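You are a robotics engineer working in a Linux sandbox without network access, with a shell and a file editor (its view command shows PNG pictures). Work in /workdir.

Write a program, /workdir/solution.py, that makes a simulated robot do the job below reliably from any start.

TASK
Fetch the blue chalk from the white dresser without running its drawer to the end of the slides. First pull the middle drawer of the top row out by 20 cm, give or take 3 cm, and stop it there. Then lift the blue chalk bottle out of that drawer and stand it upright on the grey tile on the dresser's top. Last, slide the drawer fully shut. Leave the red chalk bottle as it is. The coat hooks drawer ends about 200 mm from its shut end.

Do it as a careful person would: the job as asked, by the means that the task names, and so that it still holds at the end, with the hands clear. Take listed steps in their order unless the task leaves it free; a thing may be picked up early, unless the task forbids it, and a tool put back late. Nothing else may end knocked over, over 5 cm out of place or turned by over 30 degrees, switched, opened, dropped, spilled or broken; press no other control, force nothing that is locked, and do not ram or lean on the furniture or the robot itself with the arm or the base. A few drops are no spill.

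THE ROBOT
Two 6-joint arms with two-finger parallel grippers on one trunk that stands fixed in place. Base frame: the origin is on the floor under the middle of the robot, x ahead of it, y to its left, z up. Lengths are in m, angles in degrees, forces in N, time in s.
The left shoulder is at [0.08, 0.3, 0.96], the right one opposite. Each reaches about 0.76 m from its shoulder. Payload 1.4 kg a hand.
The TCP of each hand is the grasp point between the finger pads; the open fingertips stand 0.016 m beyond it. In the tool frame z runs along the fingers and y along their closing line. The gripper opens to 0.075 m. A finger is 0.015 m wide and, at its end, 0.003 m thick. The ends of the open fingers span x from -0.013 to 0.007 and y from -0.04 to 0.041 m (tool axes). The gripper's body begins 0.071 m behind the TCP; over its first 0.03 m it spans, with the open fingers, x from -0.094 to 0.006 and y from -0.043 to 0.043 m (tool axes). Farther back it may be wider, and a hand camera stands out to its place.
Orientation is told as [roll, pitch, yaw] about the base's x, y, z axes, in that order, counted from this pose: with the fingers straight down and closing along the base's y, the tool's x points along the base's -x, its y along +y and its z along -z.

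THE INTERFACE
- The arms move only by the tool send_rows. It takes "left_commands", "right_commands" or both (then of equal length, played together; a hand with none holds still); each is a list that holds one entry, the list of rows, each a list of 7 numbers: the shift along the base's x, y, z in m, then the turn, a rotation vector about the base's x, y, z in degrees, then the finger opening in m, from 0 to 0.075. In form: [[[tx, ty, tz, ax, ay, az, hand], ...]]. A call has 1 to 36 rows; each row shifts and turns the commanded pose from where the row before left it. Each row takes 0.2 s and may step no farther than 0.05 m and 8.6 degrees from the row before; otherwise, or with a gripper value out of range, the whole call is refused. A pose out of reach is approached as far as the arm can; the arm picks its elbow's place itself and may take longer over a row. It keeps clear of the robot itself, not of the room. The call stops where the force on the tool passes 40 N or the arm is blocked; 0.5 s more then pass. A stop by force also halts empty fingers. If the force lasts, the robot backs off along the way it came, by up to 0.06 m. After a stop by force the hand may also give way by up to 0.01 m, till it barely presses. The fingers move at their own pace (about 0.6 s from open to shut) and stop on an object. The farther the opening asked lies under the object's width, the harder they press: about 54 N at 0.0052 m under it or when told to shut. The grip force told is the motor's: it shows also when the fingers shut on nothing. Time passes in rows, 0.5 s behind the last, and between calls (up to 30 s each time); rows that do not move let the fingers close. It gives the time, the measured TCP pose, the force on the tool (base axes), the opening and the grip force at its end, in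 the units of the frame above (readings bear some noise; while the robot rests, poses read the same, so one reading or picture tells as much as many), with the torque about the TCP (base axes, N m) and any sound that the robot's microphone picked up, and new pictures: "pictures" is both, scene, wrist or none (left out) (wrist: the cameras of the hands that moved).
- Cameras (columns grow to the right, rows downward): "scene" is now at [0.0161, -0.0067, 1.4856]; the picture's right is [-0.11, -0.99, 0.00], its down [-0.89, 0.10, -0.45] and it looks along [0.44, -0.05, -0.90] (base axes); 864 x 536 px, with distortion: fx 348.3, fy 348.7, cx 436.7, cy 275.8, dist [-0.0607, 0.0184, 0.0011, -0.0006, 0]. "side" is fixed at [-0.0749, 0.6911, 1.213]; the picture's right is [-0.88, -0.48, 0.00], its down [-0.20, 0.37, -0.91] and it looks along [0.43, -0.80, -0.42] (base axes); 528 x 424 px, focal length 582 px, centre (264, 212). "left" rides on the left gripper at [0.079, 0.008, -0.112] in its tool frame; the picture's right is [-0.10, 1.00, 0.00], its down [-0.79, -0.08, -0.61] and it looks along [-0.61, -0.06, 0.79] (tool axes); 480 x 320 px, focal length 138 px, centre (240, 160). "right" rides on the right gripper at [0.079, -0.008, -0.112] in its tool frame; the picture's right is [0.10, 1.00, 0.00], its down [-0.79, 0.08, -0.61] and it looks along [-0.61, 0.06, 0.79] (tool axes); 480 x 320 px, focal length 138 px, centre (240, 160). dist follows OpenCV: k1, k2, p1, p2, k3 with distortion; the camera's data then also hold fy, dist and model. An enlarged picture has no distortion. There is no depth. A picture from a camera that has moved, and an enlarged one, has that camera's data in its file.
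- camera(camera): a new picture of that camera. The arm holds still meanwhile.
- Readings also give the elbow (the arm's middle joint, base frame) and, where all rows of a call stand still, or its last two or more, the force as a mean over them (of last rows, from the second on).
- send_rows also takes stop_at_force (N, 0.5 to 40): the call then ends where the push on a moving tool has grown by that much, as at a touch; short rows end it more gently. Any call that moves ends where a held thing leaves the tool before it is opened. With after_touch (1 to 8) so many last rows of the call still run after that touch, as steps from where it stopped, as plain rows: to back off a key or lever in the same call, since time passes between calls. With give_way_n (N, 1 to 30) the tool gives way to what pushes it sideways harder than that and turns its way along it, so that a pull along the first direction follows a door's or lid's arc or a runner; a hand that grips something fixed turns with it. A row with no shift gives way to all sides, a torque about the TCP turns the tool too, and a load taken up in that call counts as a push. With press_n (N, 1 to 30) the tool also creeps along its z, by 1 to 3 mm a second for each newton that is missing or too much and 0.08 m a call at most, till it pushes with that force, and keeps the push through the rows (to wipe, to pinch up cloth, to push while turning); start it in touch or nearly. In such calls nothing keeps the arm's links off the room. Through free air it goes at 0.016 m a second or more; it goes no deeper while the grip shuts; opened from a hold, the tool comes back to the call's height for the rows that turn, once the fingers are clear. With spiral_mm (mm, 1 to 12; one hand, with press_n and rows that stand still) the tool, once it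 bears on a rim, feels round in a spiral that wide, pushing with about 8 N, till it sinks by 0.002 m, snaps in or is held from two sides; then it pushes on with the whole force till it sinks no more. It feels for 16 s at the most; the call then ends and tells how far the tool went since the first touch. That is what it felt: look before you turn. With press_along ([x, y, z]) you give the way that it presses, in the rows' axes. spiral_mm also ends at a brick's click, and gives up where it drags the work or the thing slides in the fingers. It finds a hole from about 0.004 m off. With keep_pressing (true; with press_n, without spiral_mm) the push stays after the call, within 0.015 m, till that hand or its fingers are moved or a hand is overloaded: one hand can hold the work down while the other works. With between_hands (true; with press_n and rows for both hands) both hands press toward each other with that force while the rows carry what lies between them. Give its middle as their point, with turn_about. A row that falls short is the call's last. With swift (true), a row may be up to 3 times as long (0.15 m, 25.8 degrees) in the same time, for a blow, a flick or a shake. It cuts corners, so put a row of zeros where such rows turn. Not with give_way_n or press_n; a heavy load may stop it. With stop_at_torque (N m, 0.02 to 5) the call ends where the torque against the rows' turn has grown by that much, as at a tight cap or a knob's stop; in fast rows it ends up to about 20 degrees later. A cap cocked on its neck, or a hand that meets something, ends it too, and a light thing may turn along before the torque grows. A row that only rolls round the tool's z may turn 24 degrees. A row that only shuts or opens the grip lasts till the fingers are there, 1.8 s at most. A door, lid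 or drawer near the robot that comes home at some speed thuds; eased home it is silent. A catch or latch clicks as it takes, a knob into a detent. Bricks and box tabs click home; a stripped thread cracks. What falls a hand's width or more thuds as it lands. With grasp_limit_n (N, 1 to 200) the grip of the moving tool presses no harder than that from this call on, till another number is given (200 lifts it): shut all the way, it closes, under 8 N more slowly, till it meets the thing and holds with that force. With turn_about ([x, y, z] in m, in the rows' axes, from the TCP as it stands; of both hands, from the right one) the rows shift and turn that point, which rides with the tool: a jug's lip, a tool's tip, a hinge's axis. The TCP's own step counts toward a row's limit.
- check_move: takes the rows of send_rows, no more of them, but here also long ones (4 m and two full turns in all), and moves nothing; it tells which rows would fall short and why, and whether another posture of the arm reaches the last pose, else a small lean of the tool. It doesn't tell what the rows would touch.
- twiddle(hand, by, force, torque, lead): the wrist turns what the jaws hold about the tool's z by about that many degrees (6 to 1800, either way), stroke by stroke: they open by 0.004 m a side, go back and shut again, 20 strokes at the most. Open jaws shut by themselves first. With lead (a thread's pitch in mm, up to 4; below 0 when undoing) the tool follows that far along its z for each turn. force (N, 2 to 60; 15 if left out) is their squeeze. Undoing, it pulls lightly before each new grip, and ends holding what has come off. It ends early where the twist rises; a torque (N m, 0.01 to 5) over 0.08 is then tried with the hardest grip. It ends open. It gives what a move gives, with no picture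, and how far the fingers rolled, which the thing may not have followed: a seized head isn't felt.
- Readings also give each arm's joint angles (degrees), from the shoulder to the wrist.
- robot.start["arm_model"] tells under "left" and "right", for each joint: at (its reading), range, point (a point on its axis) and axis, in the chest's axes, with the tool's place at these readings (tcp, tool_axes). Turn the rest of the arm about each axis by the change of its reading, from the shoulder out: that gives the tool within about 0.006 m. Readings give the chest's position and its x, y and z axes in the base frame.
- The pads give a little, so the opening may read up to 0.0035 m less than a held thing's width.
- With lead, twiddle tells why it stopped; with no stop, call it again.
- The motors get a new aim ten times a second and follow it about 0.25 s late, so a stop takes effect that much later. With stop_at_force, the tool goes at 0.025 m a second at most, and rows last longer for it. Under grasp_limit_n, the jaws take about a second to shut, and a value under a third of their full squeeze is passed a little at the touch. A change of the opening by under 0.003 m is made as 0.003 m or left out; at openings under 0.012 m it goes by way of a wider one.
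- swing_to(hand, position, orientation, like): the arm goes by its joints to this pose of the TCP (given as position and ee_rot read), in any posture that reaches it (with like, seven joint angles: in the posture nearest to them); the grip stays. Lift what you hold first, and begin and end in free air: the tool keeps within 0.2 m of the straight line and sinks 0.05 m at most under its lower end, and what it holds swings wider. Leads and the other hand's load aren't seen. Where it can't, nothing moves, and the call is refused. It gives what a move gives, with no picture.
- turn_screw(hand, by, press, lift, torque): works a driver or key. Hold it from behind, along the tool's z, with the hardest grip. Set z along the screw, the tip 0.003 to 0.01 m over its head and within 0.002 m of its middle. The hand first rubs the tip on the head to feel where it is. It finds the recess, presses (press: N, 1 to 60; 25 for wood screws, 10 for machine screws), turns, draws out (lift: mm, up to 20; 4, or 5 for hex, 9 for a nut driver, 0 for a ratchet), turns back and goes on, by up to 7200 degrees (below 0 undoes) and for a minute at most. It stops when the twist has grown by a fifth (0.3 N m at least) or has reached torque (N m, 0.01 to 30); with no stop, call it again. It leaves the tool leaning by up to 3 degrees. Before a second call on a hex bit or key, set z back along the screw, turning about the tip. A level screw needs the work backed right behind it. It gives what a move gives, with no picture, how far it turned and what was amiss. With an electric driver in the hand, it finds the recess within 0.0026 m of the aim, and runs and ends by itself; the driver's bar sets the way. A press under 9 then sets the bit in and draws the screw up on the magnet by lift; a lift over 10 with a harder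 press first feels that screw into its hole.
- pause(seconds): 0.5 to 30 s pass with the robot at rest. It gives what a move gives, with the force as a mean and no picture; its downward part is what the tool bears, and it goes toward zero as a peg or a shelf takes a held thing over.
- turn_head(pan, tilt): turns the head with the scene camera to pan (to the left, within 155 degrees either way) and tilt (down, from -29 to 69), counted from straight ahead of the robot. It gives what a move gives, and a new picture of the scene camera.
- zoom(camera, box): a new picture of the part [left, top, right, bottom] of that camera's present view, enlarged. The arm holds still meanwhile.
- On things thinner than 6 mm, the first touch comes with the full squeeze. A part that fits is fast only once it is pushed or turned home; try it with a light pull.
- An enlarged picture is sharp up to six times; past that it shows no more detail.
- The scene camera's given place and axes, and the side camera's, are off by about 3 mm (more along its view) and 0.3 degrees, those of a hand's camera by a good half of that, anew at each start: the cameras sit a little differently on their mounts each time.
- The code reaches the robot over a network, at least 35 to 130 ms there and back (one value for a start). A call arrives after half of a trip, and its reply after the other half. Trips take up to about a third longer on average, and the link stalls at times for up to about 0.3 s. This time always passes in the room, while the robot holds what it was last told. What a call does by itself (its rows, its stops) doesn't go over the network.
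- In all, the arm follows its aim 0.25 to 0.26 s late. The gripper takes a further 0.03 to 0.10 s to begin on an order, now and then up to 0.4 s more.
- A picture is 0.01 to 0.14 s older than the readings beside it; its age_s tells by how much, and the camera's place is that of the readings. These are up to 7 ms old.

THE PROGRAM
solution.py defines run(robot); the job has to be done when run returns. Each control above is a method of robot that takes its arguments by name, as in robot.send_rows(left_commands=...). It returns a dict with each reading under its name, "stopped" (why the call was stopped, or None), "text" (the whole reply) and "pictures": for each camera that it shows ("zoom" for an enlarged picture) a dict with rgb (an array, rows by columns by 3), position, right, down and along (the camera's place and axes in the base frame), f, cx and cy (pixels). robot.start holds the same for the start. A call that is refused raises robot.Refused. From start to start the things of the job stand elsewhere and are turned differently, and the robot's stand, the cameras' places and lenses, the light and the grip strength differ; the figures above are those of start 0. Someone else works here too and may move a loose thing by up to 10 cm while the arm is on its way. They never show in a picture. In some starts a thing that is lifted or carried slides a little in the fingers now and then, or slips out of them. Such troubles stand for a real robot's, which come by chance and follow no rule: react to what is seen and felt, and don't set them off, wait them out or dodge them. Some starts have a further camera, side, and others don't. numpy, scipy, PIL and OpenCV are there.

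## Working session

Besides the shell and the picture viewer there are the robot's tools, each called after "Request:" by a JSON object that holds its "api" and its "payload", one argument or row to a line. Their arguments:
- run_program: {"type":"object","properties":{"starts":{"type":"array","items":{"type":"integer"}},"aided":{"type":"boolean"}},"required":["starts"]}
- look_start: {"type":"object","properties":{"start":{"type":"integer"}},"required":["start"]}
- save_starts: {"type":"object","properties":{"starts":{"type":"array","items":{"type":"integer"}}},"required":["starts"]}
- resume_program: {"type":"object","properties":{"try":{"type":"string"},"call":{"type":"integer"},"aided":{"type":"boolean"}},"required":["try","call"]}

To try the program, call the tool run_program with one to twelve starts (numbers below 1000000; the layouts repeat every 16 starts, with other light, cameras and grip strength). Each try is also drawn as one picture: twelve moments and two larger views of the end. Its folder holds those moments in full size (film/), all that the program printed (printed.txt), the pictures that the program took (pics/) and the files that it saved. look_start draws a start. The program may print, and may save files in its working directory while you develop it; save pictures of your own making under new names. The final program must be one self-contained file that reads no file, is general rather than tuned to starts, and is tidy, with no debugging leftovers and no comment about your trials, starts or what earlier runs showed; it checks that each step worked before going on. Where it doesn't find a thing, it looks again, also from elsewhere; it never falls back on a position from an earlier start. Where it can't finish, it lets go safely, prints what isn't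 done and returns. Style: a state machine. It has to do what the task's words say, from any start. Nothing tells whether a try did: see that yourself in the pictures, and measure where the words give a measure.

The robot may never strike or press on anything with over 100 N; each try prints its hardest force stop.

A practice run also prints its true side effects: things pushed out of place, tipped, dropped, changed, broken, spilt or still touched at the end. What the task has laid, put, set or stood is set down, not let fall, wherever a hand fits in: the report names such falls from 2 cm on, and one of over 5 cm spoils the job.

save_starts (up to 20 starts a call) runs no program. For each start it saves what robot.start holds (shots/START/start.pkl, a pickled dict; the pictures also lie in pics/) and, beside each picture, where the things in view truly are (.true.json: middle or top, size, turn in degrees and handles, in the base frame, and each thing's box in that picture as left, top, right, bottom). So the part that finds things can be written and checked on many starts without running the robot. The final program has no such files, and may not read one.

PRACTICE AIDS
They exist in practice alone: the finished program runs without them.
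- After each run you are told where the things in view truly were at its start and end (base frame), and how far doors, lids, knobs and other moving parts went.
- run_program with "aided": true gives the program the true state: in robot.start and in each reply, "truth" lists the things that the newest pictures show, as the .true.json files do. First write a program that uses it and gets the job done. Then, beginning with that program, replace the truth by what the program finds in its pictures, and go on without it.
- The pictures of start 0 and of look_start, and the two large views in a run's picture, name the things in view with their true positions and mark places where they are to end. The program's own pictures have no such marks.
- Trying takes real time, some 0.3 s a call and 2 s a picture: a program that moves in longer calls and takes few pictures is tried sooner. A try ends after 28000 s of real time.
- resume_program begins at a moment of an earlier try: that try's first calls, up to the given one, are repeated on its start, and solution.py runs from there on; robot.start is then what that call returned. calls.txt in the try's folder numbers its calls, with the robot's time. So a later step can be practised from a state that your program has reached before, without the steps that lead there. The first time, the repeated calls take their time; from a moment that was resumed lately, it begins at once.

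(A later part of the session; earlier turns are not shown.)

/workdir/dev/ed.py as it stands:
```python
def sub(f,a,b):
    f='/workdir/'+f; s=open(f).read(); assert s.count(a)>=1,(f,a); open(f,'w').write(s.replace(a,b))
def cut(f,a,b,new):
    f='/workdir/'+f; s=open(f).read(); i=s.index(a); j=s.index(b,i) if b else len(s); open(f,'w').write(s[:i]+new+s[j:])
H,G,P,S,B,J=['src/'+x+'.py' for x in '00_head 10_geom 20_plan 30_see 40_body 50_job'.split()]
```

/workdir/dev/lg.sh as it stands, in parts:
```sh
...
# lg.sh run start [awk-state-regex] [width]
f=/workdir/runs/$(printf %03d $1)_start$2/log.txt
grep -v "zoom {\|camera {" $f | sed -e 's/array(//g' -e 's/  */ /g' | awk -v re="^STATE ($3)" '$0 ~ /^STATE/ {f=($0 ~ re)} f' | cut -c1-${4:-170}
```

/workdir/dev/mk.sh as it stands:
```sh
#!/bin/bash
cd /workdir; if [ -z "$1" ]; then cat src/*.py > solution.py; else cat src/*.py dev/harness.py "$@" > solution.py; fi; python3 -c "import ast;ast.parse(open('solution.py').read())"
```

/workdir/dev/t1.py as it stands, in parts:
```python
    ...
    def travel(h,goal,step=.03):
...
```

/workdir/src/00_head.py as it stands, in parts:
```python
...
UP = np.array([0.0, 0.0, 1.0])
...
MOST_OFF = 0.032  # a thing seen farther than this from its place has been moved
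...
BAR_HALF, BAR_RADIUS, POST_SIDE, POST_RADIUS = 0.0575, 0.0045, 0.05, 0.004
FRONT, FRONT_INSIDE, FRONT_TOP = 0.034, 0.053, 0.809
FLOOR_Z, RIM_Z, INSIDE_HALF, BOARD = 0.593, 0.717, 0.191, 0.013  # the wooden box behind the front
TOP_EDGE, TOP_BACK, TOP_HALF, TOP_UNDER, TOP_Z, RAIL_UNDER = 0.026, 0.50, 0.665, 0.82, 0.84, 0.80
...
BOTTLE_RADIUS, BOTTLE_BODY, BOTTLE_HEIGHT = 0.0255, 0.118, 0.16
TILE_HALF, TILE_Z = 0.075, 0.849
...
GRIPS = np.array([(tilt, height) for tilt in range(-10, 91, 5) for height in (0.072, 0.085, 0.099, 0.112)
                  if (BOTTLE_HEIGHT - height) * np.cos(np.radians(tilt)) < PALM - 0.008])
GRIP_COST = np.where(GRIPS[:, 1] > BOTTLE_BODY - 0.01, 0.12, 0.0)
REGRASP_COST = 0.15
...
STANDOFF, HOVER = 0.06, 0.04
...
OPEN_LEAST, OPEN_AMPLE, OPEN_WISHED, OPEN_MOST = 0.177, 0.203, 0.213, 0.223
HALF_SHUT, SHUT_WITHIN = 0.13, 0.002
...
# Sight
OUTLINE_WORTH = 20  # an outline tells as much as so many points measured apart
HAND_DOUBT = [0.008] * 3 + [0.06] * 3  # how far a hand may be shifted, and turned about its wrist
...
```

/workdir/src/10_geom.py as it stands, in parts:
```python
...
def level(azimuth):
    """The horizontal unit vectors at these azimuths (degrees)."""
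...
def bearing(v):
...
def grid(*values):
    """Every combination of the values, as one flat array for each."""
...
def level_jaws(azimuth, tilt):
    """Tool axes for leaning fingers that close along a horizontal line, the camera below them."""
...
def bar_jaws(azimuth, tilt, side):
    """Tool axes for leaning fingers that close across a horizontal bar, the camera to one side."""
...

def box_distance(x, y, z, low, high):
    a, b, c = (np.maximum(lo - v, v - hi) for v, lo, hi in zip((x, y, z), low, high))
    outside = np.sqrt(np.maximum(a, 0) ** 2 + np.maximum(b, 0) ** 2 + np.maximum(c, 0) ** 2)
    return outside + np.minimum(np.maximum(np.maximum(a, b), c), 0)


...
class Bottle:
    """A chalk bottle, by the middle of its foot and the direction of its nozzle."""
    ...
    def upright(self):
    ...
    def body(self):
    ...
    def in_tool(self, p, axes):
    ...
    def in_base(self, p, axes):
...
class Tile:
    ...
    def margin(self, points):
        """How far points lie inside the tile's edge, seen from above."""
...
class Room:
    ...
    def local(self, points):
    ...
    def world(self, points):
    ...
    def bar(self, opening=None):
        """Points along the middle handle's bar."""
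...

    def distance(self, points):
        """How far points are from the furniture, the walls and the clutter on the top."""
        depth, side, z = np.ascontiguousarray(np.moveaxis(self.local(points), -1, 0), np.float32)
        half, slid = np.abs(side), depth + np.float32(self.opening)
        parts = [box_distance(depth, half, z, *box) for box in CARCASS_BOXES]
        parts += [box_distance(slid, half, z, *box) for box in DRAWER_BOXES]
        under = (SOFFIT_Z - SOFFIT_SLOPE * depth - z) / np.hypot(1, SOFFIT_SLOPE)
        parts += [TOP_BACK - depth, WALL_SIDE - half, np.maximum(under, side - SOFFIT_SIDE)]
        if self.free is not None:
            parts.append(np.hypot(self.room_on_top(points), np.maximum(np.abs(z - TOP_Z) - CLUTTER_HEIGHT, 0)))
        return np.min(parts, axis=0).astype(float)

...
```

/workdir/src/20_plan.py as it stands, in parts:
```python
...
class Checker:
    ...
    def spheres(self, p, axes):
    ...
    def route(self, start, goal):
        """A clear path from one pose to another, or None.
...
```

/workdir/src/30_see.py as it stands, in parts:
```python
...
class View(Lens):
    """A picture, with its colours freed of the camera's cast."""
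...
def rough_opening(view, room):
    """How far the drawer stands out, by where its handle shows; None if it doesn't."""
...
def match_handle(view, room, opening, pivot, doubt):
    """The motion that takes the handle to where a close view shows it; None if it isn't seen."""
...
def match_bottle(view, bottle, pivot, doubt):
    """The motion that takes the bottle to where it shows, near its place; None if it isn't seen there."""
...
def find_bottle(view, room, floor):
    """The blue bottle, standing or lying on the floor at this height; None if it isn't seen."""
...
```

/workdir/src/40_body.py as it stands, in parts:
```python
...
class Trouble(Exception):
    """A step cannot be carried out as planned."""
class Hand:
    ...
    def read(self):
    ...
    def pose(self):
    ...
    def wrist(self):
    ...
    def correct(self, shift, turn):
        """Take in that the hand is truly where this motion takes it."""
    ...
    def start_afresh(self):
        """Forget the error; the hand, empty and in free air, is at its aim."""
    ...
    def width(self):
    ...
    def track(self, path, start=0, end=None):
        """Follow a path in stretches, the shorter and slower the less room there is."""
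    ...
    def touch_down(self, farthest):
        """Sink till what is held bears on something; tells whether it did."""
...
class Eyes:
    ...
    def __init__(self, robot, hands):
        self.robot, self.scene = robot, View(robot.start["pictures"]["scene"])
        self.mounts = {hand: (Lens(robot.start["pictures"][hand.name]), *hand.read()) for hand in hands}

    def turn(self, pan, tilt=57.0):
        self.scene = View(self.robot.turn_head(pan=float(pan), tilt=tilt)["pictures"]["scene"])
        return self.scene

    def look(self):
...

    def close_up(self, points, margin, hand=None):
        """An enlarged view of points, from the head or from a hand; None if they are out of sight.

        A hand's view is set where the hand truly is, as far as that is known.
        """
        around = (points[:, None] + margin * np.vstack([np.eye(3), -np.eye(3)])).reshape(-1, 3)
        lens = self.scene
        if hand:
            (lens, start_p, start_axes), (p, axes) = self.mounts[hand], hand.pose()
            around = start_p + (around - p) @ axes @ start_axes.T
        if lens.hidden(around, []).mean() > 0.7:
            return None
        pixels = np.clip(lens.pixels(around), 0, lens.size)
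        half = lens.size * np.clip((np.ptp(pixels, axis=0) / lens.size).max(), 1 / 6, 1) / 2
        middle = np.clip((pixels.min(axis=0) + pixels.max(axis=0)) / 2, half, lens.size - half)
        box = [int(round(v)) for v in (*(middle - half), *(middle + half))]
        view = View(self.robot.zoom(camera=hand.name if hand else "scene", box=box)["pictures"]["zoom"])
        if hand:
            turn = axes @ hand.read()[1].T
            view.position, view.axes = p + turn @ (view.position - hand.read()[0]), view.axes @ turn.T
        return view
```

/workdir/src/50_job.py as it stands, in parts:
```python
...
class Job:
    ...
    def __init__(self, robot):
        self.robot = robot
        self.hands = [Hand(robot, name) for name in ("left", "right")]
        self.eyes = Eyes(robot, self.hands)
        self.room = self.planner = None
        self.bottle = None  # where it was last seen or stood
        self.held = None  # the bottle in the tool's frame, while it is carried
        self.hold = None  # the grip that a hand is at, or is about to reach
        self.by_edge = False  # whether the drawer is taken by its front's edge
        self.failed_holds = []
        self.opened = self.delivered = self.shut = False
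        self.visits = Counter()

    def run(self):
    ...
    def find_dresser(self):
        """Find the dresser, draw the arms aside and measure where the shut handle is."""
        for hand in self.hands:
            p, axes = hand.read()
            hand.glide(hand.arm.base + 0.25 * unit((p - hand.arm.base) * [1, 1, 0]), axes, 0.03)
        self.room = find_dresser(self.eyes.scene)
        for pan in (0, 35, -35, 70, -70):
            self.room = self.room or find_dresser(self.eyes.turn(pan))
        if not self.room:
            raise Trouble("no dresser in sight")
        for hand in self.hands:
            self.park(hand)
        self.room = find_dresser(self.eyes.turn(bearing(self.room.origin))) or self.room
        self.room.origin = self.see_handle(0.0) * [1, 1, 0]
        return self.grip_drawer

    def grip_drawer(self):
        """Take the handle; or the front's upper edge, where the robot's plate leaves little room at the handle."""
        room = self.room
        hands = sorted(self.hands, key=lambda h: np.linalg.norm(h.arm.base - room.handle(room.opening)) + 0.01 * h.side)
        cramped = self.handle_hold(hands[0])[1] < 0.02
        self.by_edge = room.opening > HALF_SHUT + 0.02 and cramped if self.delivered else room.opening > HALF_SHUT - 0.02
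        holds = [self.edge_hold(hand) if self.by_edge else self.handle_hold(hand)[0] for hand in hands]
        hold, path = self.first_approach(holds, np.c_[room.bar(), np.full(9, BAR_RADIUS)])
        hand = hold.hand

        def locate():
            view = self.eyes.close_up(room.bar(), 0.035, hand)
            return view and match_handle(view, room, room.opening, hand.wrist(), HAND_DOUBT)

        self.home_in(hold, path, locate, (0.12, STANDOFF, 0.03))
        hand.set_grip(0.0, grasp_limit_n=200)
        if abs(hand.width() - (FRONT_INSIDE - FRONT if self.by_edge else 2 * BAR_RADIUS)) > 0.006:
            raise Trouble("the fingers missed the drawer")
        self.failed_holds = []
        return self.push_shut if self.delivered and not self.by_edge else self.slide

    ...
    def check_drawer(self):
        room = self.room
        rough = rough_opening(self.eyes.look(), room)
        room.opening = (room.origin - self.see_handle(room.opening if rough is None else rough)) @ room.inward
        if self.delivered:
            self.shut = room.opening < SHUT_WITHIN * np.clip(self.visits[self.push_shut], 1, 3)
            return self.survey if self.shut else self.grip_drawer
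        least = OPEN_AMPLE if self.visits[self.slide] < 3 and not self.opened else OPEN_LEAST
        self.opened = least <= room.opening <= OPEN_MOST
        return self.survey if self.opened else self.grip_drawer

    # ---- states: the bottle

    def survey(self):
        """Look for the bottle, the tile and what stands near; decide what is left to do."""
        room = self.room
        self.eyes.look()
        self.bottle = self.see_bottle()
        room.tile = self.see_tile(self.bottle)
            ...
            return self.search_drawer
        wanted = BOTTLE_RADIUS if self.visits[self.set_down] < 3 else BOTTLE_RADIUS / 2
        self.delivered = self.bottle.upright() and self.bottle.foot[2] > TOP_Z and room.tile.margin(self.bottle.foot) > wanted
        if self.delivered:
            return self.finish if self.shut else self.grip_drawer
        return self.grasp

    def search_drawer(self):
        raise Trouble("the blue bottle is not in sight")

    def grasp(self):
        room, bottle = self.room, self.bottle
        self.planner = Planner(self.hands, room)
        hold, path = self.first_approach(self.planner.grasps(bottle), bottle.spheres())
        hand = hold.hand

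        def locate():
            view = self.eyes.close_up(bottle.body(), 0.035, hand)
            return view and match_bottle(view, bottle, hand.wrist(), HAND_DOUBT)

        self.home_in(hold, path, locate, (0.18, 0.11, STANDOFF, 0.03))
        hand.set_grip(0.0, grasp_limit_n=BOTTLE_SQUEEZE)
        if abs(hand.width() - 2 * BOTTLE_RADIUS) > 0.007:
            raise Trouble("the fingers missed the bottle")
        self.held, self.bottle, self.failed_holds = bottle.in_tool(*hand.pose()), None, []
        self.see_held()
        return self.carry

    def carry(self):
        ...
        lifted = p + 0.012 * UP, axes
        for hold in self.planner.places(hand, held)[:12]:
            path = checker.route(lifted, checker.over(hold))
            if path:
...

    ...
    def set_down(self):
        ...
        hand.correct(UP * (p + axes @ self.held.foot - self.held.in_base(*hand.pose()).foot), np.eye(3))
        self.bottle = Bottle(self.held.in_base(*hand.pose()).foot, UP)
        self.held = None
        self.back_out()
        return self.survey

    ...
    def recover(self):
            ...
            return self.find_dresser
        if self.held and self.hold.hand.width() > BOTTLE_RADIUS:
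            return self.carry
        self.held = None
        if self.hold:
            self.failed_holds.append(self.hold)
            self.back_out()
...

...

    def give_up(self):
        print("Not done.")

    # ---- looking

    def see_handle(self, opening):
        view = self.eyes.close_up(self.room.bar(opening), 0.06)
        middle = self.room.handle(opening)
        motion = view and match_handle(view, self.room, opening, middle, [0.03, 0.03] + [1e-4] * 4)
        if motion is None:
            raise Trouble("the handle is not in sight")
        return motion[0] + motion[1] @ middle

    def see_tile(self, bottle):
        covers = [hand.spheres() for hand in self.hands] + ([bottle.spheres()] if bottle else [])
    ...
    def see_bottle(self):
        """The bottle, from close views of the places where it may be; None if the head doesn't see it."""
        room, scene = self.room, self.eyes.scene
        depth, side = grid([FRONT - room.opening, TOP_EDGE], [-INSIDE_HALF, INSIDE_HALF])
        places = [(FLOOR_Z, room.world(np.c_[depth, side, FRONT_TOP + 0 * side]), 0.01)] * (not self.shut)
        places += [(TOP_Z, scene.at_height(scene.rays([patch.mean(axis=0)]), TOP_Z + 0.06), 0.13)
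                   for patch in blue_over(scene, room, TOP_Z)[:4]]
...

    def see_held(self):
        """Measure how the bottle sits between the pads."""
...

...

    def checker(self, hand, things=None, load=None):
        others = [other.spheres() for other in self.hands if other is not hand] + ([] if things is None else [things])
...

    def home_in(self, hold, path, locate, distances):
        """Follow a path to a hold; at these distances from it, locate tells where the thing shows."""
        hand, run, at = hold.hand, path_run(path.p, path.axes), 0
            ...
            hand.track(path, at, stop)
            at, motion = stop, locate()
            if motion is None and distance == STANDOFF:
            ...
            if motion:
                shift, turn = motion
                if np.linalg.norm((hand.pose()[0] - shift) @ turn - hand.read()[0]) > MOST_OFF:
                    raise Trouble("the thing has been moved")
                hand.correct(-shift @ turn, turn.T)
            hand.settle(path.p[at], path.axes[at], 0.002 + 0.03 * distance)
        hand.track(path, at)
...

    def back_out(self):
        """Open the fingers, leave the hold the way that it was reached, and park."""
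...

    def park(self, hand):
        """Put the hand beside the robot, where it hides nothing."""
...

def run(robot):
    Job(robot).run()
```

View /workdir/start0/pics/000_scene.png

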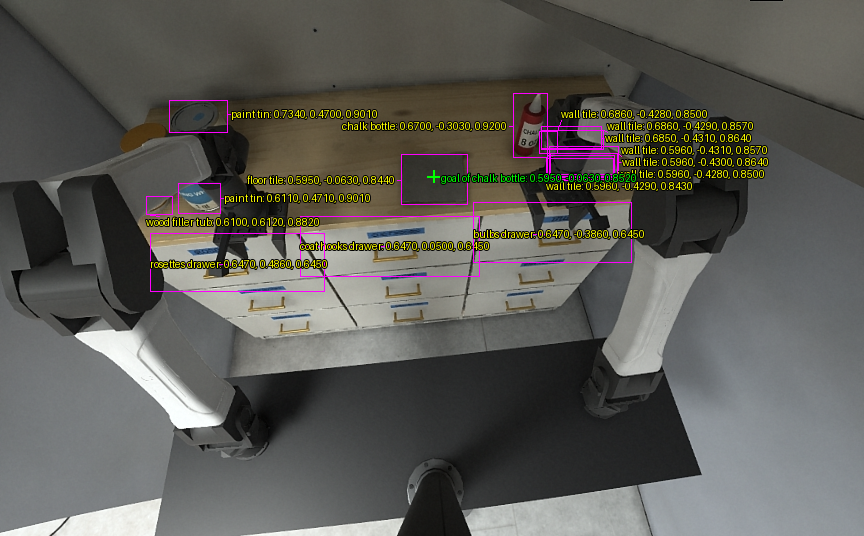

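```bash
cd /workdir; python3 - <<'E'
import sys; sys.path.insert(0,'dev')
from ed import *
sub(H,'GRIP_COST = np.where(GRIPS[:, 1] > BOTTLE_BODY - 0.01, 0.12, 0.0)',
 'GRIP_COST = 0.2 * np.exp((GRIPS[:, 1] - BOTTLE_BODY) / 0.012)  # a high grip leaves the bottle little room to slide')
cut(B,'    def turn(self, pan, tilt=57.0):','    def close_up(','''    def look(self, pan):
        """A new view from the head, turned to this pan."""
        reply = self.robot.camera(camera="scene") if pan == self.pan else self.robot.turn_head(pan=float(pan), tilt=HEAD_TILT)
        self.pan, self.scene = pan, View(reply["pictures"]["scene"])
        return self.scene

''')
sub(B,'self.robot, self.scene = robot, View(robot.start["pictures"]["scene"])','self.robot, self.pan, self.scene = robot, None, View(robot.start["pictures"]["scene"])')
sub(H,'OUTLINE_WORTH = 20','HEAD_TILT = 57.0\nOUTLINE_WORTH = 20')
sub(J,'find_dresser(self.eyes.turn(pan))','find_dresser(self.eyes.look(pan))')
sub(J,'''        self.room = find_dresser(self.eyes.turn(bearing(self.room.origin))) or self.room
''','''        self.ahead = bearing(self.room.origin)
        self.room = find_dresser(self.eyes.look(self.ahead)) or self.room
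''')
sub(J,'''        self.room = self.planner = None
''','''        self.room = self.planner = None
        self.ahead = 0.0  # the head's pan toward the dresser
''')
sub(J,'rough_opening(self.eyes.look(), room)','rough_opening(self.eyes.look(self.ahead), room)')
sub(J,'''            self.eyes.look()
            tile = self''','''            self.eyes.look(self.ahead)
            tile = self''')
sub(J,'''        hands = sorted(self.hands, key=lambda h: np.linalg.norm(h.arm.base - room.handle(room.opening)) + 0.01 * h.side)
''','''        hands = self.nearest_first()
''')
sub(J,'''        hand = hold.hand

        def locate():
            view = self.eyes.close_up(room.bar(), 0.035, hand)
            return view and match_handle(view, room, room.opening, hand.wrist(), HAND_DOUBT)

        self.home_in(hold, path, locate, (0.12, STANDOFF, 0.03))
''','''        hand = hold.hand
        self.home_in(hold, path, self.sight_handle, (0.12, STANDOFF, 0.03))
''')
sub(J,'''        hand = hold.hand

        def locate():
            view = self.eyes.close_up(bottle.body(), 0.035, hand)
            return view and match_bottle(view, bottle, hand.wrist(), HAND_DOUBT)

        self.home_in(hold, path, locate, (0.18, 0.11, STANDOFF, 0.03))
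''','''        hand = hold.hand
        self.home_in(hold, path, self.sight_bottle, (0.18, 0.11, STANDOFF, 0.03))
''')
cut(J,'''        self.eyes.look()
        self.bottle = self.see_bottle()''','        wanted = BOTTLE_RADIUS','''        for aside in (0, 25, -25):
            self.eyes.look(self.ahead + aside)
            bottle = self.see_bottle()
            tile = self.see_tile(bottle)
            if bottle and tile:
                break
        self.bottle, room.tile = bottle, tile
        if tile is None:
            raise Trouble("the tile is not in sight")
        if bottle is None:
            return self.search_drawer if self.opened else self.grip_drawer
''')
cut(J,'    def search_drawer(self):','    def grasp(self):','''    def search_drawer(self):
        """Look into the drawer from above with a hand's camera, which takes its bearings from the handle."""
        room = self.room
        hand = self.nearest_first()[self.visits[self.search_drawer] % 3 == 0]
        axes = bar_jaws(room.yaw, 20.0, hand.side)
        self.travel(hand, room.world([0.02 - room.opening, 0.03 * hand.side, TOP_Z + 0.06]), axes)
        motion = self.sight_handle(hand)
        if motion:
            hand.correct(*undone(motion))
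        self.travel(hand, room.world([0.15 - room.opening, 0.03 * hand.side, TOP_Z + 0.06]), axes)
        self.bottle = find_bottle(self.eyes.close_up(room.inside(FLOOR_Z), 0.02, hand), room, FLOOR_Z)
        self.park(hand)
        if self.bottle is None:
            raise Trouble("the blue bottle is not in sight")
        return self.grasp

''')
sub(G,'''    def distance(self, points):
        """How far points are from the furniture''','''    def inside(self, z):
        """The corners, at this height, of the part of the drawer that stands out."""
        depth, side = grid([FRONT - self.opening, TOP_EDGE], [-INSIDE_HALF, INSIDE_HALF])
        return self.world(np.c_[depth, side, z + 0 * side])

    def below(self, point):
        """The place on the tile, the top or the drawer's floor that lies under a point."""
        on_top = point[2] > TOP_UNDER and self.local(point)[0] > TOP_EDGE
        z = (TILE_Z if self.tile and self.tile.margin(point) > 0 else TOP_Z) if on_top else FLOOR_Z
        return np.r_[point[:2], z]

    def distance(self, points):
        """How far points are from the furniture''')
sub(G,'def box_distance(','''def undone(motion):
    """The inverse of a motion that is given as a shift and a matrix."""
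    shift, turn = motion
    return -shift @ turn, turn.T


def box_distance(''')
sub(J,'''        depth, side = grid([FRONT - room.opening, TOP_EDGE], [-INSIDE_HALF, INSIDE_HALF])
        places = [(FLOOR_Z, room.world(np.c_[depth, side, FRONT_TOP + 0 * side]), 0.01)] * (not self.shut)
''','''        places = [(FLOOR_Z, room.inside(FRONT_TOP), 0.01)] * (not self.shut)
''')
sub(J,'''    def see_held(self):''','''    def sight_handle(self, hand):
        """The motion that takes the handle to where it seems to be for a hand's camera; or None."""
        view = self.eyes.close_up(self.room.bar(), 0.035, hand)
        return view and match_handle(view, self.room, self.room.opening, hand.wrist(), HAND_DOUBT)

    def sight_bottle(self, hand):
        """The motion that takes the bottle to where it seems to be for a hand's camera; or None."""
        view = self.eyes.close_up(self.bottle.body(), 0.035, hand)
        return view and match_bottle(view, self.bottle, hand.wrist(), HAND_DOUBT)

    def see_held(self):''')
sub(J,'at, motion = stop, locate()','at, motion = stop, sight(hand)')
sub(J,'def home_in(self, hold, path, locate, distances):','def home_in(self, hold, path, sight, distances):')
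sub(J,'from it, locate tells where','from it, sight tells where')
sub(J,'''                shift, turn = motion
                if np.linalg.norm((hand.pose()[0] - shift) @ turn - hand.read()[0]) > MOST_OFF:
                    raise Trouble("the thing has been moved")
                hand.correct(-shift @ turn, turn.T)
''','''                shift, turn = undone(motion)
                if np.linalg.norm(shift + turn @ hand.pose()[0] - hand.read()[0]) > MOST_OFF:
                    raise Trouble("the thing has been moved")
                hand.correct(shift, turn)
''')
cut(J,'    def park(self, hand):','\n\ndef run(robot)','''    def travel(self, hand, p, axes):
        """Take an empty hand through free air to a pose."""
        things = [np.c_[self.room.bar(), np.full(9, BAR_RADIUS)]] + ([self.bottle.spheres()] if self.bottle else [])
        path = self.checker(hand, np.vstack(things)).route(hand.pose(), (p, axes))
        if path is None:
            raise Trouble(f"no clear way for the {hand.name} hand")
        hand.track(path)

    def park(self, hand):
        """Put the hand beside the robot, where it hides nothing."""
        azimuth = hand.side * np.clip(hand.side * self.room.yaw + 40, 25, 100)
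        p = hand.arm.base + 0.24 * level(azimuth)
        if np.linalg.norm(hand.pose()[0] - p) > 0.04:
            self.travel(hand, p, level_jaws(azimuth, 10.0))
        hand.start_afresh()
''')
sub(J,'''    def checker(self, hand, things''','''    def nearest_first(self):
        """The hands, by their distance from the drawer."""
        handle = self.room.handle(self.room.opening)
        return sorted(self.hands, key=lambda hand: np.linalg.norm(hand.arm.base - handle) + 0.01 * hand.side)

    def checker(self, hand, things''')
cut(J,'''        if self.held and self.hold.hand.width() > BOTTLE_RADIUS:''','''        if self.hold:
            self.failed''','''        if self.held:
            if self.hold.hand.width() > BOTTLE_RADIUS:
                return self.carry
            self.note_release()
''')
cut(J,'    def give_up(self):','    # ---- looking','''    def give_up(self):
        """Stand a held bottle on what lies below it, let go, and tell what is left to do."""
        try:
            if self.held and (self.hold.hand.width() < BOTTLE_RADIUS or self.hold.hand.touch_down(0.35)):
                self.note_release()
            if self.hold and not self.held:
                self.back_out()
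        except (Trouble, self.robot.Refused) as trouble:
            print(f"give_up: {trouble}")
        steps = [("pull the drawer out by 20 cm", self.opened or self.delivered),
                 ("stand the blue chalk on the tile", self.delivered), ("shut the drawer", self.shut)]
        print("Not done: " + "; ".join(step for step, done in steps if not done) + ".")

''')
sub(J,'''        self.bottle = Bottle(self.held.in_base(*hand.pose()).foot, UP)
        self.held = None
        self.back_out()''','''        self.note_release()
        self.back_out()''')
sub(J,'''    def back_out(self):''','''    def note_release(self):
        """The bottle is no longer carried; expect it on what lies below."""
        self.bottle, self.held = Bottle(self.room.below(self.held.in_base(*self.hold.hand.pose()).foot), UP), None

    def back_out(self):''')
sub(J,'''        for hold in self.planner.places(hand, held)[:12]:
''','''        for hold in self.planner.places(hand, held)[:12] + [self.source]:
''')
sub(J,'''        self.held, self.bottle, self.failed_holds = bottle.in_tool(*hand.pose()), None, []
''','''        self.held, self.bottle, self.source, self.failed_holds = bottle.in_tool(*hand.pose()), None, hold, []
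''')
sub(J,'''        self.by_edge = False''','''        self.source = None  # the grip that the bottle was taken with
        self.by_edge = False''')
E
dev/mk.sh dev/none.py; grep -n "self.opened\|self.shut" src/50_job.py
```

```text
20:        self.opened = self.delivered = self.shut = False
117:            self.shut = room.opening < SHUT_WITHIN * np.clip(self.visits[self.push_shut], 1, 3)
118:            return self.survey if self.shut else self.grip_drawer
119:        least = OPEN_AMPLE if self.visits[self.slide] < 3 and not self.opened else OPEN_LEAST
120:        self.opened = least <= room.opening <= OPEN_MOST
121:        return self.survey if self.opened else self.grip_drawer
138:            return self.search_drawer if self.opened else self.grip_drawer
142:            return self.finish if self.shut else self.grip_drawer
252:        steps = [("pull the drawer out by 20 cm", self.opened or self.delivered),
253:                 ("stand the blue chalk on the tile", self.delivered), ("shut the drawer", self.shut)]
273:        places = [(FLOOR_Z, room.inside(FRONT_TOP), 0.01)] * (not self.shut)
```

```bash
cd /workdir; python3 - <<'E'
import sys; sys.path.insert(0,'dev')
from ed import *
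cut(J,'''        for aside in (0, 25, -25):''','        wanted = BOTTLE_RADIUS','''        bottle = tile = None
        for aside in (0, 25, -25):
            if not (bottle and tile):
                self.eyes.look(self.ahead + aside)
                bottle = bottle or self.see_bottle()
                tile = tile or self.see_tile(bottle)
        self.bottle, room.tile = bottle, tile
        if tile is None or (bottle is None and self.shut):
            raise Trouble("the tile or the bottle is not in sight")
        if bottle is None:
            self.delivered = False
            return self.search_drawer
''')
cut(J,'''        wanted = BOTTLE_RADIUS if''','    def search_drawer','''        wanted = BOTTLE_RADIUS if self.visits[self.set_down] < 3 else BOTTLE_RADIUS / 2
        self.delivered = bottle.upright() and bottle.foot[2] > TOP_UNDER and tile.margin(bottle.foot) > wanted
        if self.delivered:
            return self.finish if self.shut else self.grip_drawer
        return self.grasp

''')
cut(J,'''        if self.delivered:
            self.shut = room''','    # ---- states: the bottle','''        self.shut = room.opening < SHUT_WITHIN * np.clip(self.visits[self.push_shut], 1, 3)
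        if self.delivered:
            return self.survey if self.shut else self.grip_drawer
        least = OPEN_AMPLE if self.visits[self.slide] < 3 and not self.opened else OPEN_LEAST
        if not least <= room.opening <= OPEN_MOST:
            return self.grip_drawer
        self.opened = True
        return self.survey

''')
cut(J,'''        steps = [("pull the''','    # ---- looking','''        steps = [("pull the drawer out by 20 cm", self.opened), ("stand the blue chalk on the tile", self.delivered),
                 ("shut the drawer", self.delivered and self.shut), ("check the result", False)]
        print("Not done: " + "; ".join(step for step, done in steps if not done) + ".")

''')
E
dev/mk.sh dev/none.py
cat > dev/sm.py <<'E'
# sm.py run [starts] : compact summary of runs
import sys,re,glob,os
run=int(sys.argv[1])
for d in sorted(glob.glob(f'/workdir/runs/{run:03d}_start*'),key=lambda d:int(d.split('start')[1])):
    s=int(d.split('start')[1])
    if len(sys.argv)>2 and str(s) not in sys.argv[2:]: continue
    print('==',s,'layout',s%16); last=''; out=[]
    for l in open(d+'/log.txt'):
        l=re.sub(r'\s+',' ',l.replace('array(','')).strip()
        m=re.match(r'\[(\d+)\]',l)
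        if m: last=m.group(1)
        if l.startswith('TROUBLE'): out.append(f'\n  !![{last}] {l[8:]}\n ')
        if l.startswith('END check_drawer'): out.append(' open '+l.split()[3])
        if l.startswith('END survey'): out.append(f'\n  [{last}] '+re.search(r'bottle (.*?) held',l).group(1)+' '+(re.search(r' (T\[.*?\])',l) or [0,''])[1])
        if l.startswith('END grasp'): out.append(f'\n    [{last}] '+re.search(r'hold (.*?) T\[',l).group(1)+' '+re.search(r'held (.*?) hold',l).group(1))
        if l.startswith('END line_up'): out.append(f'\n    [{last}] -> '+re.search(r'hold (.*?) T\[',l).group(1)+' '+re.search(r'held (.*?) hold',l).group(1))
    print(re.sub(r'(?<=[ \[-])0\.','.',''.join(out)))
E
```

```text
(no output)
```

Request:
{"api": "run_program", "payload": {
  "starts": [2,4,5,7,8,9,10,11,12,14],
  "aided": true
}}

```text
start 2: the program ran to its end; ended at 192 s after 139 calls; force stops 0; side effects: none; picture: runs/016_start2/film.png
truly, at the start (base frame, m): coat hooks drawer middle [0.697, 0.0, 0.645], slid to 0.0 (shut 0.0, open 0.32); floor tile middle [0.658, 0.041, 0.844], turned -24.0 degrees; chalk bottle middle [0.669, -0.22, 0.92], turned -90.0 degrees; paint tin middle [0.661, 0.421, 0.901], turned -92.0 degrees; wall tile middle [0.646, -0.478, 0.85], turned -89.0 degrees; wall tile middle [0.646, -0.48, 0.864], turned -91.0 degrees; wall tile middle [0.646, -0.481, 0.857], turned -91.0 degrees; wall tile middle [0.646, -0.479, 0.843], turned -90.0 degrees; wood filler tub middle [0.66, 0.562, 0.882], turned -88.0 degrees; wall tile middle [0.736, -0.479, 0.857], turned -94.0 degrees; wall tile middle [0.735, -0.481, 0.864], turned -89.0 degrees; wall tile middle [0.736, -0.478, 0.85], turned -87.0 degrees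; wall tile middle [0.736, -0.482, 0.843], turned -94.0 degrees; bulbs drawer middle [0.697, -0.436, 0.645], slid to 0.0 (shut 0.0, open 0.32); paint tin middle [0.784, 0.42, 0.901], turned -86.0 degrees; rosettes drawer middle [0.697, 0.436, 0.645], slid to 0.0 (shut 0.0, open 0.32)
truly, at the end (base frame, m): coat hooks drawer middle [0.697, 0.0, 0.645], slid to -0.0 (shut 0.0, open 0.32); chalk bottle middle [0.67, 0.046, 0.929], turned 139.0 degrees; floor tile middle [0.658, 0.041, 0.844], turned -24.0 degrees; wall tile middle [0.646, -0.48, 0.864], turned -91.0 degrees; wall tile middle [0.646, -0.481, 0.857], turned -91.0 degrees; wall tile middle [0.646, -0.478, 0.85], turned -89.0 degrees; wall tile middle [0.646, -0.479, 0.843], turned -90.0 degrees; paint tin middle [0.661, 0.421, 0.901], turned -92.0 degrees; wood filler tub middle [0.66, 0.562, 0.882], turned -88.0 degrees
truly, parts that move: coat hooks drawer slides from 0 (shut) to 320 (open) mm: 0 at the start, 0 to 211.7 on the way, -0 at the end; bulbs drawer slides from 0 (shut) to 320 (open) mm: 0 at the start, 0 to 0 on the way, 0 at the end; rosettes drawer slides from 0 (shut) to 320 (open) mm: 0 at the start, 0 to 0 on the way, 0 at the end; spare drawer slides from 0 (shut) to 320 (open) mm: 0 at the start, 0 to 0 on the way, 0 at the end
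Done: the blue chalk stands on the tile and the drawer is shut.

start 4: the program ran to its end; ended at 250 s after 177 calls; force stops 0; side effects: none; picture: runs/016_start4/film.png
truly, at the start (base frame, m): coat hooks drawer middle [0.697, 0.05, 0.645], slid to 0.0 (shut 0.0, open 0.32); floor tile middle [0.693, 0.251, 0.844], turned 119.0 degrees; wall tile middle [0.646, -0.43, 0.864], turned -91.0 degrees; wall tile middle [0.646, -0.428, 0.85], turned -89.0 degrees; wall tile middle [0.646, -0.431, 0.857], turned -91.0 degrees; wall tile middle [0.646, -0.429, 0.843], turned -90.0 degrees; paint tin middle [0.661, 0.471, 0.901], turned -92.0 degrees; wall tile middle [0.735, -0.431, 0.864], turned -89.0 degrees; wall tile middle [0.736, -0.429, 0.857], turned -94.0 degrees; wall tile middle [0.736, -0.428, 0.85], turned -87.0 degrees; wall tile middle [0.736, -0.432, 0.843], turned -94.0 degrees; bulbs drawer middle [0.697, -0.386, 0.645], slid to 0.0 (shut 0.0, open 0.32); wood filler tub middle [0.66, 0.612, 0.882], turned -88.0 degrees; chalk bottle middle [0.72, -0.034, 0.92], turned -90.0 degrees; paint tin middle [0.784, 0.47, 0.901], turned -86.0 degrees; rosettes drawer middle [0.697, 0.486, 0.645], slid to 0.0 (shut 0.0, open 0.32)
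truly, at the end (base frame, m): coat hooks drawer middle [0.697, 0.05, 0.645], slid to -0.0 (shut 0.0, open 0.32); chalk bottle middle [0.695, 0.254, 0.929], turned 115.0 degrees; floor tile middle [0.693, 0.251, 0.844], turned 119.0 degrees; wall tile middle [0.646, -0.43, 0.864], turned -91.0 degrees; wall tile middle [0.646, -0.431, 0.857], turned -91.0 degrees; wall tile middle [0.646, -0.428, 0.85], turned -89.0 degrees; paint tin middle [0.661, 0.471, 0.901], turned -92.0 degrees; wall tile middle [0.646, -0.429, 0.843], turned -90.0 degrees; wood filler tub middle [0.66, 0.612, 0.882], turned -88.0 degrees
truly, parts that move: coat hooks drawer slides from 0 (shut) to 320 (open) mm: 0 at the start, 0 to 208.1 on the way, -0 at the end; bulbs drawer slides from 0 (shut) to 320 (open) mm: 0 at the start, 0 to 0 on the way, 0 at the end; rosettes drawer slides from 0 (shut) to 320 (open) mm: 0 at the start, 0 to 0 on the way, 0 at the end; spare drawer slides from 0 (shut) to 320 (open) mm: 0 at the start, 0 to 0 on the way, 0 at the end
carry: the left arm was stopped: stopped in row 5 (left hand): the held thing left the tool; the commanded pose is now the measured one
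Done: the blue chalk stands on the tile and the drawer is shut.

start 5: the program ran to its end; ended at 258 s after 181 calls; force stops 0; side effects: none; picture: runs/016_start5/film.png
truly, at the start (base frame, m): coat hooks drawer middle [0.697, 0.0, 0.645], slid to 0.0 (shut 0.0, open 0.32); floor tile middle [0.715, -0.122, 0.844], turned 163.0 degrees; paint tin middle [0.661, 0.421, 0.901], turned -92.0 degrees; wall tile middle [0.646, -0.478, 0.85], turned -89.0 degrees; wall tile middle [0.646, -0.48, 0.864], turned -91.0 degrees; wall tile middle [0.646, -0.481, 0.857], turned -91.0 degrees; wall tile middle [0.646, -0.479, 0.843], turned -90.0 degrees; chalk bottle middle [0.72, -0.362, 0.92], turned -90.0 degrees; wood filler tub middle [0.66, 0.562, 0.882], turned -88.0 degrees; wall tile middle [0.736, -0.479, 0.857], turned -94.0 degrees; wall tile middle [0.735, -0.481, 0.864], turned -89.0 degrees; wall tile middle [0.736, -0.478, 0.85], turned -87.0 degrees; wall tile middle [0.736, -0.482, 0.843], turned -94.0 degrees; paint tin middle [0.784, 0.42, 0.901], turned -86.0 degrees; rosettes drawer middle [0.697, 0.436, 0.645], slid to 0.0 (shut 0.0, open 0.32); bulbs drawer middle [0.697, -0.436, 0.645], slid to 0.0 (shut 0.0, open 0.32)
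truly, at the end (base frame, m): coat hooks drawer middle [0.697, 0.0, 0.645], slid to -0.0 (shut 0.0, open 0.32); chalk bottle middle [0.699, -0.122, 0.929], turned 87.0 degrees; floor tile middle [0.715, -0.122, 0.844], turned 163.0 degrees; paint tin middle [0.661, 0.421, 0.901], turned -92.0 degrees; wall tile middle [0.646, -0.48, 0.864], turned -91.0 degrees; wall tile middle [0.646, -0.481, 0.857], turned -91.0 degrees; wall tile middle [0.646, -0.478, 0.85], turned -89.0 degrees; wall tile middle [0.646, -0.479, 0.843], turned -90.0 degrees; wood filler tub middle [0.66, 0.562, 0.882], turned -88.0 degrees
truly, parts that move: coat hooks drawer slides from 0 (shut) to 320 (open) mm: 0 at the start, 0 to 207.1 on the way, -0 at the end; rosettes drawer slides from 0 (shut) to 320 (open) mm: 0 at the start, 0 to 0 on the way, 0 at the end; bulbs drawer slides from 0 (shut) to 320 (open) mm: 0 at the start, 0 to 0 on the way, 0 at the end; spare drawer slides from 0 (shut) to 320 (open) mm: 0 at the start, 0 to 0 on the way, 0 at the end
Done: the blue chalk stands on the tile and the drawer is shut.

start 7: the program ran to its end; ended at 204 s after 140 calls; force stops 0; side effects: none; picture: runs/016_start7/film.png
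truly, at the start (base frame, m): coat hooks drawer middle [0.747, -0.05, 0.645], slid to 0.0 (shut 0.0, open 0.32); floor tile middle [0.683, 0.035, 0.844], turned 24.0 degrees; paint tin middle [0.711, 0.371, 0.901], turned -92.0 degrees; wood filler tub middle [0.71, 0.512, 0.882], turned -88.0 degrees; wall tile middle [0.696, -0.528, 0.85], turned -89.0 degrees; wall tile middle [0.696, -0.53, 0.864], turned -91.0 degrees; chalk bottle middle [0.77, -0.23, 0.92], turned -90.0 degrees; wall tile middle [0.696, -0.529, 0.843], turned -90.0 degrees; wall tile middle [0.696, -0.531, 0.857], turned -91.0 degrees; rosettes drawer middle [0.747, 0.386, 0.645], slid to 0.0 (shut 0.0, open 0.32); paint tin middle [0.834, 0.37, 0.901], turned -86.0 degrees
truly, at the end (base frame, m): coat hooks drawer middle [0.747, -0.05, 0.645], slid to -0.0 (shut 0.0, open 0.32); chalk bottle middle [0.687, 0.035, 0.929], turned 10.0 degrees; floor tile middle [0.683, 0.035, 0.844], turned 24.0 degrees
truly, parts that move: coat hooks drawer slides from 0 (shut) to 320 (open) mm: 0 at the start, 0 to 211.8 on the way, -0 at the end; rosettes drawer slides from 0 (shut) to 320 (open) mm: 0 at the start, 0 to 0 on the way, 0 at the end; spare drawer slides from 0 (shut) to 320 (open) mm: 0 at the start, 0 to 0 on the way, 0 at the end
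Done: the blue chalk stands on the tile and the drawer is shut.

start 8: the program ran to its end; ended at 261 s after 183 calls; force stops 0; side effects: none; picture: runs/016_start8/film.png
truly, at the start (base frame, m): coat hooks drawer middle [0.697, 0.0, 0.645], slid to 0.0 (shut 0.0, open 0.32); floor tile middle [0.63, 0.049, 0.844], turned -98.0 degrees; chalk bottle middle [0.653, -0.22, 0.92], turned -90.0 degrees; paint tin middle [0.661, 0.421, 0.901], turned -92.0 degrees; wall tile middle [0.646, -0.478, 0.85], turned -89.0 degrees; wall tile middle [0.646, -0.48, 0.864], turned -91.0 degrees; wall tile middle [0.646, -0.481, 0.857], turned -91.0 degrees; wall tile middle [0.646, -0.479, 0.843], turned -90.0 degrees; wood filler tub middle [0.66, 0.562, 0.882], turned -88.0 degrees; wall tile middle [0.735, -0.481, 0.864], turned -89.0 degrees; wall tile middle [0.736, -0.482, 0.843], turned -94.0 degrees; paint tin middle [0.784, 0.42, 0.901], turned -86.0 degrees; bulbs drawer middle [0.697, -0.436, 0.645], slid to 0.0 (shut 0.0, open 0.32); rosettes drawer middle [0.697, 0.436, 0.645], slid to 0.0 (shut 0.0, open 0.32)
truly, at the end (base frame, m): coat hooks drawer middle [0.697, 0.0, 0.645], slid to -0.0 (shut 0.0, open 0.32); chalk bottle middle [0.628, 0.047, 0.929], turned -89.0 degrees; floor tile middle [0.63, 0.049, 0.844], turned -98.0 degrees; wall tile middle [0.646, -0.48, 0.864], turned -91.0 degrees; wall tile middle [0.646, -0.481, 0.857], turned -91.0 degrees; wall tile middle [0.646, -0.478, 0.85], turned -89.0 degrees; wall tile middle [0.646, -0.479, 0.843], turned -90.0 degrees; paint tin middle [0.661, 0.421, 0.901], turned -92.0 degrees; wood filler tub middle [0.66, 0.562, 0.882], turned -88.0 degrees
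truly, parts that move: coat hooks drawer slides from 0 (shut) to 320 (open) mm: 0 at the start, 0 to 207.9 on the way, -0 at the end; bulbs drawer slides from 0 (shut) to 320 (open) mm: 0 at the start, 0 to 0 on the way, 0 at the end; rosettes drawer slides from 0 (shut) to 320 (open) mm: 0 at the start, 0 to 0 on the way, 0 at the end; spare drawer slides from 0 (shut) to 320 (open) mm: 0 at the start, 0 to 0 on the way, 0 at the end
Done: the blue chalk stands on the tile and the drawer is shut.

start 9: the program ran to its end; ended at 319 s after 220 calls; force stops 0; side effects: none; picture: runs/016_start9/film.png
truly, at the start (base frame, m): coat hooks drawer middle [0.697, 0.0, 0.645], slid to 0.0 (shut 0.0, open 0.32); floor tile middle [0.766, 0.02, 0.844], turned 176.0 degrees; paint tin middle [0.661, 0.421, 0.901], turned -92.0 degrees; wall tile middle [0.646, -0.478, 0.85], turned -89.0 degrees; wall tile middle [0.646, -0.48, 0.864], turned -91.0 degrees; wall tile middle [0.646, -0.481, 0.857], turned -91.0 degrees; wall tile middle [0.646, -0.479, 0.843], turned -90.0 degrees; chalk bottle middle [0.72, -0.173, 0.92], turned -90.0 degrees; wood filler tub middle [0.66, 0.562, 0.882], turned -88.0 degrees; wall tile middle [0.736, -0.479, 0.857], turned -94.0 degrees; wall tile middle [0.735, -0.481, 0.864], turned -89.0 degrees; wall tile middle [0.736, -0.478, 0.85], turned -87.0 degrees; wall tile middle [0.736, -0.482, 0.843], turned -94.0 degrees; paint tin middle [0.784, 0.42, 0.901], turned -86.0 degrees; bulbs drawer middle [0.697, -0.436, 0.645], slid to 0.0 (shut 0.0, open 0.32); rosettes drawer middle [0.697, 0.436, 0.645], slid to 0.0 (shut 0.0, open 0.32)
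truly, at the end (base frame, m): coat hooks drawer middle [0.697, 0.0, 0.645], slid to -0.0 (shut 0.0, open 0.32); chalk bottle middle [0.756, 0.039, 0.929], turned 135.0 degrees; floor tile middle [0.766, 0.02, 0.844], turned 176.0 degrees; wall tile middle [0.646, -0.48, 0.864], turned -91.0 degrees; wall tile middle [0.646, -0.481, 0.857], turned -91.0 degrees; wall tile middle [0.646, -0.478, 0.85], turned -89.0 degrees; wall tile middle [0.646, -0.479, 0.843], turned -90.0 degrees; paint tin middle [0.661, 0.421, 0.901], turned -92.0 degrees; wood filler tub middle [0.66, 0.562, 0.882], turned -88.0 degrees
truly, parts that move: coat hooks drawer slides from 0 (shut) to 320 (open) mm: 0 at the start, 0 to 208.8 on the way, -0 at the end; bulbs drawer slides from 0 (shut) to 320 (open) mm: 0 at the start, 0 to 0 on the way, 0 at the end; rosettes drawer slides from 0 (shut) to 320 (open) mm: 0 at the start, 0 to 0 on the way, 0 at the end; spare drawer slides from 0 (shut) to 320 (open) mm: 0 at the start, 0 to 0 on the way, 0 at the end
grasp: the left hand is held back
Done: the blue chalk stands on the tile and the drawer is shut.

start 10: the program ran to its end; ended at 285 s after 212 calls; force stops 1, the hardest at 40 N; side effects: none; picture: runs/016_start10/film.png
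truly, at the start (base frame, m): coat hooks drawer middle [0.563, 0.493, 0.645], slid to 0.0 (shut 0.0, open 0.32); floor tile middle [0.654, 0.531, 0.844], turned 146.0 degrees; paint tin middle [0.241, 0.765, 0.901], turned -47.0 degrees; wood filler tub middle [0.14, 0.864, 0.882], turned -43.0 degrees; paint tin middle [0.328, 0.851, 0.901], turned -41.0 degrees; rosettes drawer middle [0.255, 0.801, 0.645], slid to 0.0 (shut 0.0, open 0.32); wood filler tub middle [0.225, 0.948, 0.882], turned -41.0 degrees
truly, at the end (base frame, m): coat hooks drawer middle [0.563, 0.493, 0.645], slid to -0.0 (shut 0.0, open 0.32); chalk bottle middle [0.653, 0.529, 0.929], turned -142.0 degrees; floor tile middle [0.654, 0.531, 0.844], turned 146.0 degrees; paint tin middle [0.241, 0.765, 0.901], turned -47.0 degrees; wood filler tub middle [0.14, 0.864, 0.882], turned -43.0 degrees; paint tin middle [0.328, 0.851, 0.901], turned -41.0 degrees; wood filler tub middle [0.225, 0.948, 0.882], turned -41.0 degrees; rosettes drawer middle [0.255, 0.801, 0.645], slid to 0.0 (shut 0.0, open 0.32)
truly, parts that move: coat hooks drawer slides from 0 (shut) to 320 (open) mm: 0 at the start, 0 to 206.8 on the way, -0 at the end; rosettes drawer slides from 0 (shut) to 320 (open) mm: 0 at the start, 0 to 0 on the way, 0 at the end; spare drawer slides from 0 (shut) to 320 (open) mm: 0 at the start, 0 to 0 on the way, 0 at the end; bulbs drawer slides from 0 (shut) to 320 (open) mm: 0 at the start, 0 to 0 on the way, 0 at the end
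Done: the blue chalk stands on the tile and the drawer is shut.

start 11: the program ran to its end; ended at 188 s after 129 calls; force stops 0; side effects: none; picture: runs/016_start11/film.png
truly, at the start (base frame, m): coat hooks drawer middle [0.747, -0.05, 0.645], slid to 0.0 (shut 0.0, open 0.32); floor tile middle [0.661, 0.132, 0.844], turned 114.0 degrees; paint tin middle [0.711, 0.371, 0.901], turned -92.0 degrees; wall tile middle [0.696, -0.528, 0.85], turned -89.0 degrees; wall tile middle [0.696, -0.53, 0.864], turned -91.0 degrees; wood filler tub middle [0.71, 0.512, 0.882], turned -88.0 degrees; wall tile middle [0.696, -0.529, 0.843], turned -90.0 degrees; wall tile middle [0.696, -0.531, 0.857], turned -91.0 degrees; rosettes drawer middle [0.747, 0.386, 0.645], slid to 0.0 (shut 0.0, open 0.32); chalk bottle middle [0.77, -0.08, 0.92], turned -90.0 degrees; paint tin middle [0.834, 0.37, 0.901], turned -86.0 degrees
truly, at the end (base frame, m): coat hooks drawer middle [0.747, -0.05, 0.645], slid to -0.0 (shut 0.0, open 0.32); chalk bottle middle [0.623, 0.147, 0.929], turned -11.0 degrees; floor tile middle [0.661, 0.132, 0.844], turned 114.0 degrees
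truly, parts that move: coat hooks drawer slides from 0 (shut) to 320 (open) mm: 0 at the start, 0 to 216.9 on the way, -0 at the end; rosettes drawer slides from 0 (shut) to 320 (open) mm: 0 at the start, 0 to 0 on the way, 0 at the end; spare drawer slides from 0 (shut) to 320 (open) mm: 0 at the start, 0 to 0 on the way, 0 at the end
Done: the blue chalk stands on the tile and the drawer is shut.

start 12: the program ran to its end; ended at 179 s after 129 calls; force stops 0; side effects: none; picture: runs/016_start12/film.png
truly, at the start (base frame, m): coat hooks drawer middle [0.747, 0.05, 0.645], slid to 0.0 (shut 0.0, open 0.32); floor tile middle [0.655, 0.222, 0.844], turned -79.0 degrees; wall tile middle [0.696, -0.43, 0.864], turned -91.0 degrees; wall tile middle [0.696, -0.428, 0.85], turned -89.0 degrees; wall tile middle [0.696, -0.431, 0.857], turned -91.0 degrees; wall tile middle [0.696, -0.429, 0.843], turned -90.0 degrees; paint tin middle [0.711, 0.471, 0.901], turned -92.0 degrees; wall tile middle [0.785, -0.431, 0.864], turned -89.0 degrees; wall tile middle [0.786, -0.429, 0.857], turned -94.0 degrees; wall tile middle [0.786, -0.428, 0.85], turned -87.0 degrees; chalk bottle middle [0.77, -0.125, 0.92], turned -90.0 degrees; wall tile middle [0.786, -0.432, 0.843], turned -94.0 degrees; bulbs drawer middle [0.747, -0.386, 0.645], slid to 0.0 (shut 0.0, open 0.32); wood filler tub middle [0.71, 0.612, 0.882], turned -88.0 degrees
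truly, at the end (base frame, m): coat hooks drawer middle [0.747, 0.05, 0.645], slid to -0.0 (shut 0.0, open 0.32); chalk bottle middle [0.661, 0.221, 0.929], turned 21.0 degrees; floor tile middle [0.655, 0.222, 0.844], turned -79.0 degrees
truly, parts that move: coat hooks drawer slides from 0 (shut) to 320 (open) mm: 0 at the start, 0 to 212.3 on the way, -0 at the end; bulbs drawer slides from 0 (shut) to 320 (open) mm: 0 at the start, 0 to 0 on the way, 0 at the end; spare drawer slides from 0 (shut) to 320 (open) mm: 0 at the start, 0 to 0 on the way, 0 at the end; rosettes drawer slides from 0 (shut) to 320 (open) mm: 0 at the start, 0 to 0 on the way, 0 at the end
Done: the blue chalk stands on the tile and the drawer is shut.

start 14: the program ran to its end; ended at 191 s after 136 calls; force stops 0; side effects: none; picture: runs/016_start14/film.png
truly, at the start (base frame, m): coat hooks drawer middle [0.747, -0.05, 0.645], slid to 0.0 (shut 0.0, open 0.32); floor tile middle [0.751, -0.083, 0.844], turned 101.0 degrees; paint tin middle [0.711, 0.371, 0.901], turned -92.0 degrees; chalk bottle middle [0.77, -0.306, 0.92], turned -90.0 degrees; wall tile middle [0.696, -0.528, 0.85], turned -89.0 degrees; wall tile middle [0.696, -0.53, 0.864], turned -91.0 degrees; wall tile middle [0.696, -0.529, 0.843], turned -90.0 degrees; wall tile middle [0.696, -0.531, 0.857], turned -91.0 degrees; wood filler tub middle [0.71, 0.512, 0.882], turned -88.0 degrees; rosettes drawer middle [0.747, 0.386, 0.645], slid to 0.0 (shut 0.0, open 0.32); paint tin middle [0.834, 0.37, 0.901], turned -86.0 degrees
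truly, at the end (base frame, m): coat hooks drawer middle [0.747, -0.05, 0.645], slid to -0.0 (shut 0.0, open 0.32); chalk bottle middle [0.738, -0.113, 0.929], turned -172.0 degrees; floor tile middle [0.751, -0.083, 0.844], turned 101.0 degrees
truly, parts that move: coat hooks drawer slides from 0 (shut) to 320 (open) mm: 0 at the start, 0 to 215.8 on the way, -0 at the end; rosettes drawer slides from 0 (shut) to 320 (open) mm: 0 at the start, 0 to 0 on the way, 0 at the end; spare drawer slides from 0 (shut) to 320 (open) mm: 0 at the start, 0 to 0 on the way, 0 at the end
Done: the blue chalk stands on the tile and the drawer is shut.
```

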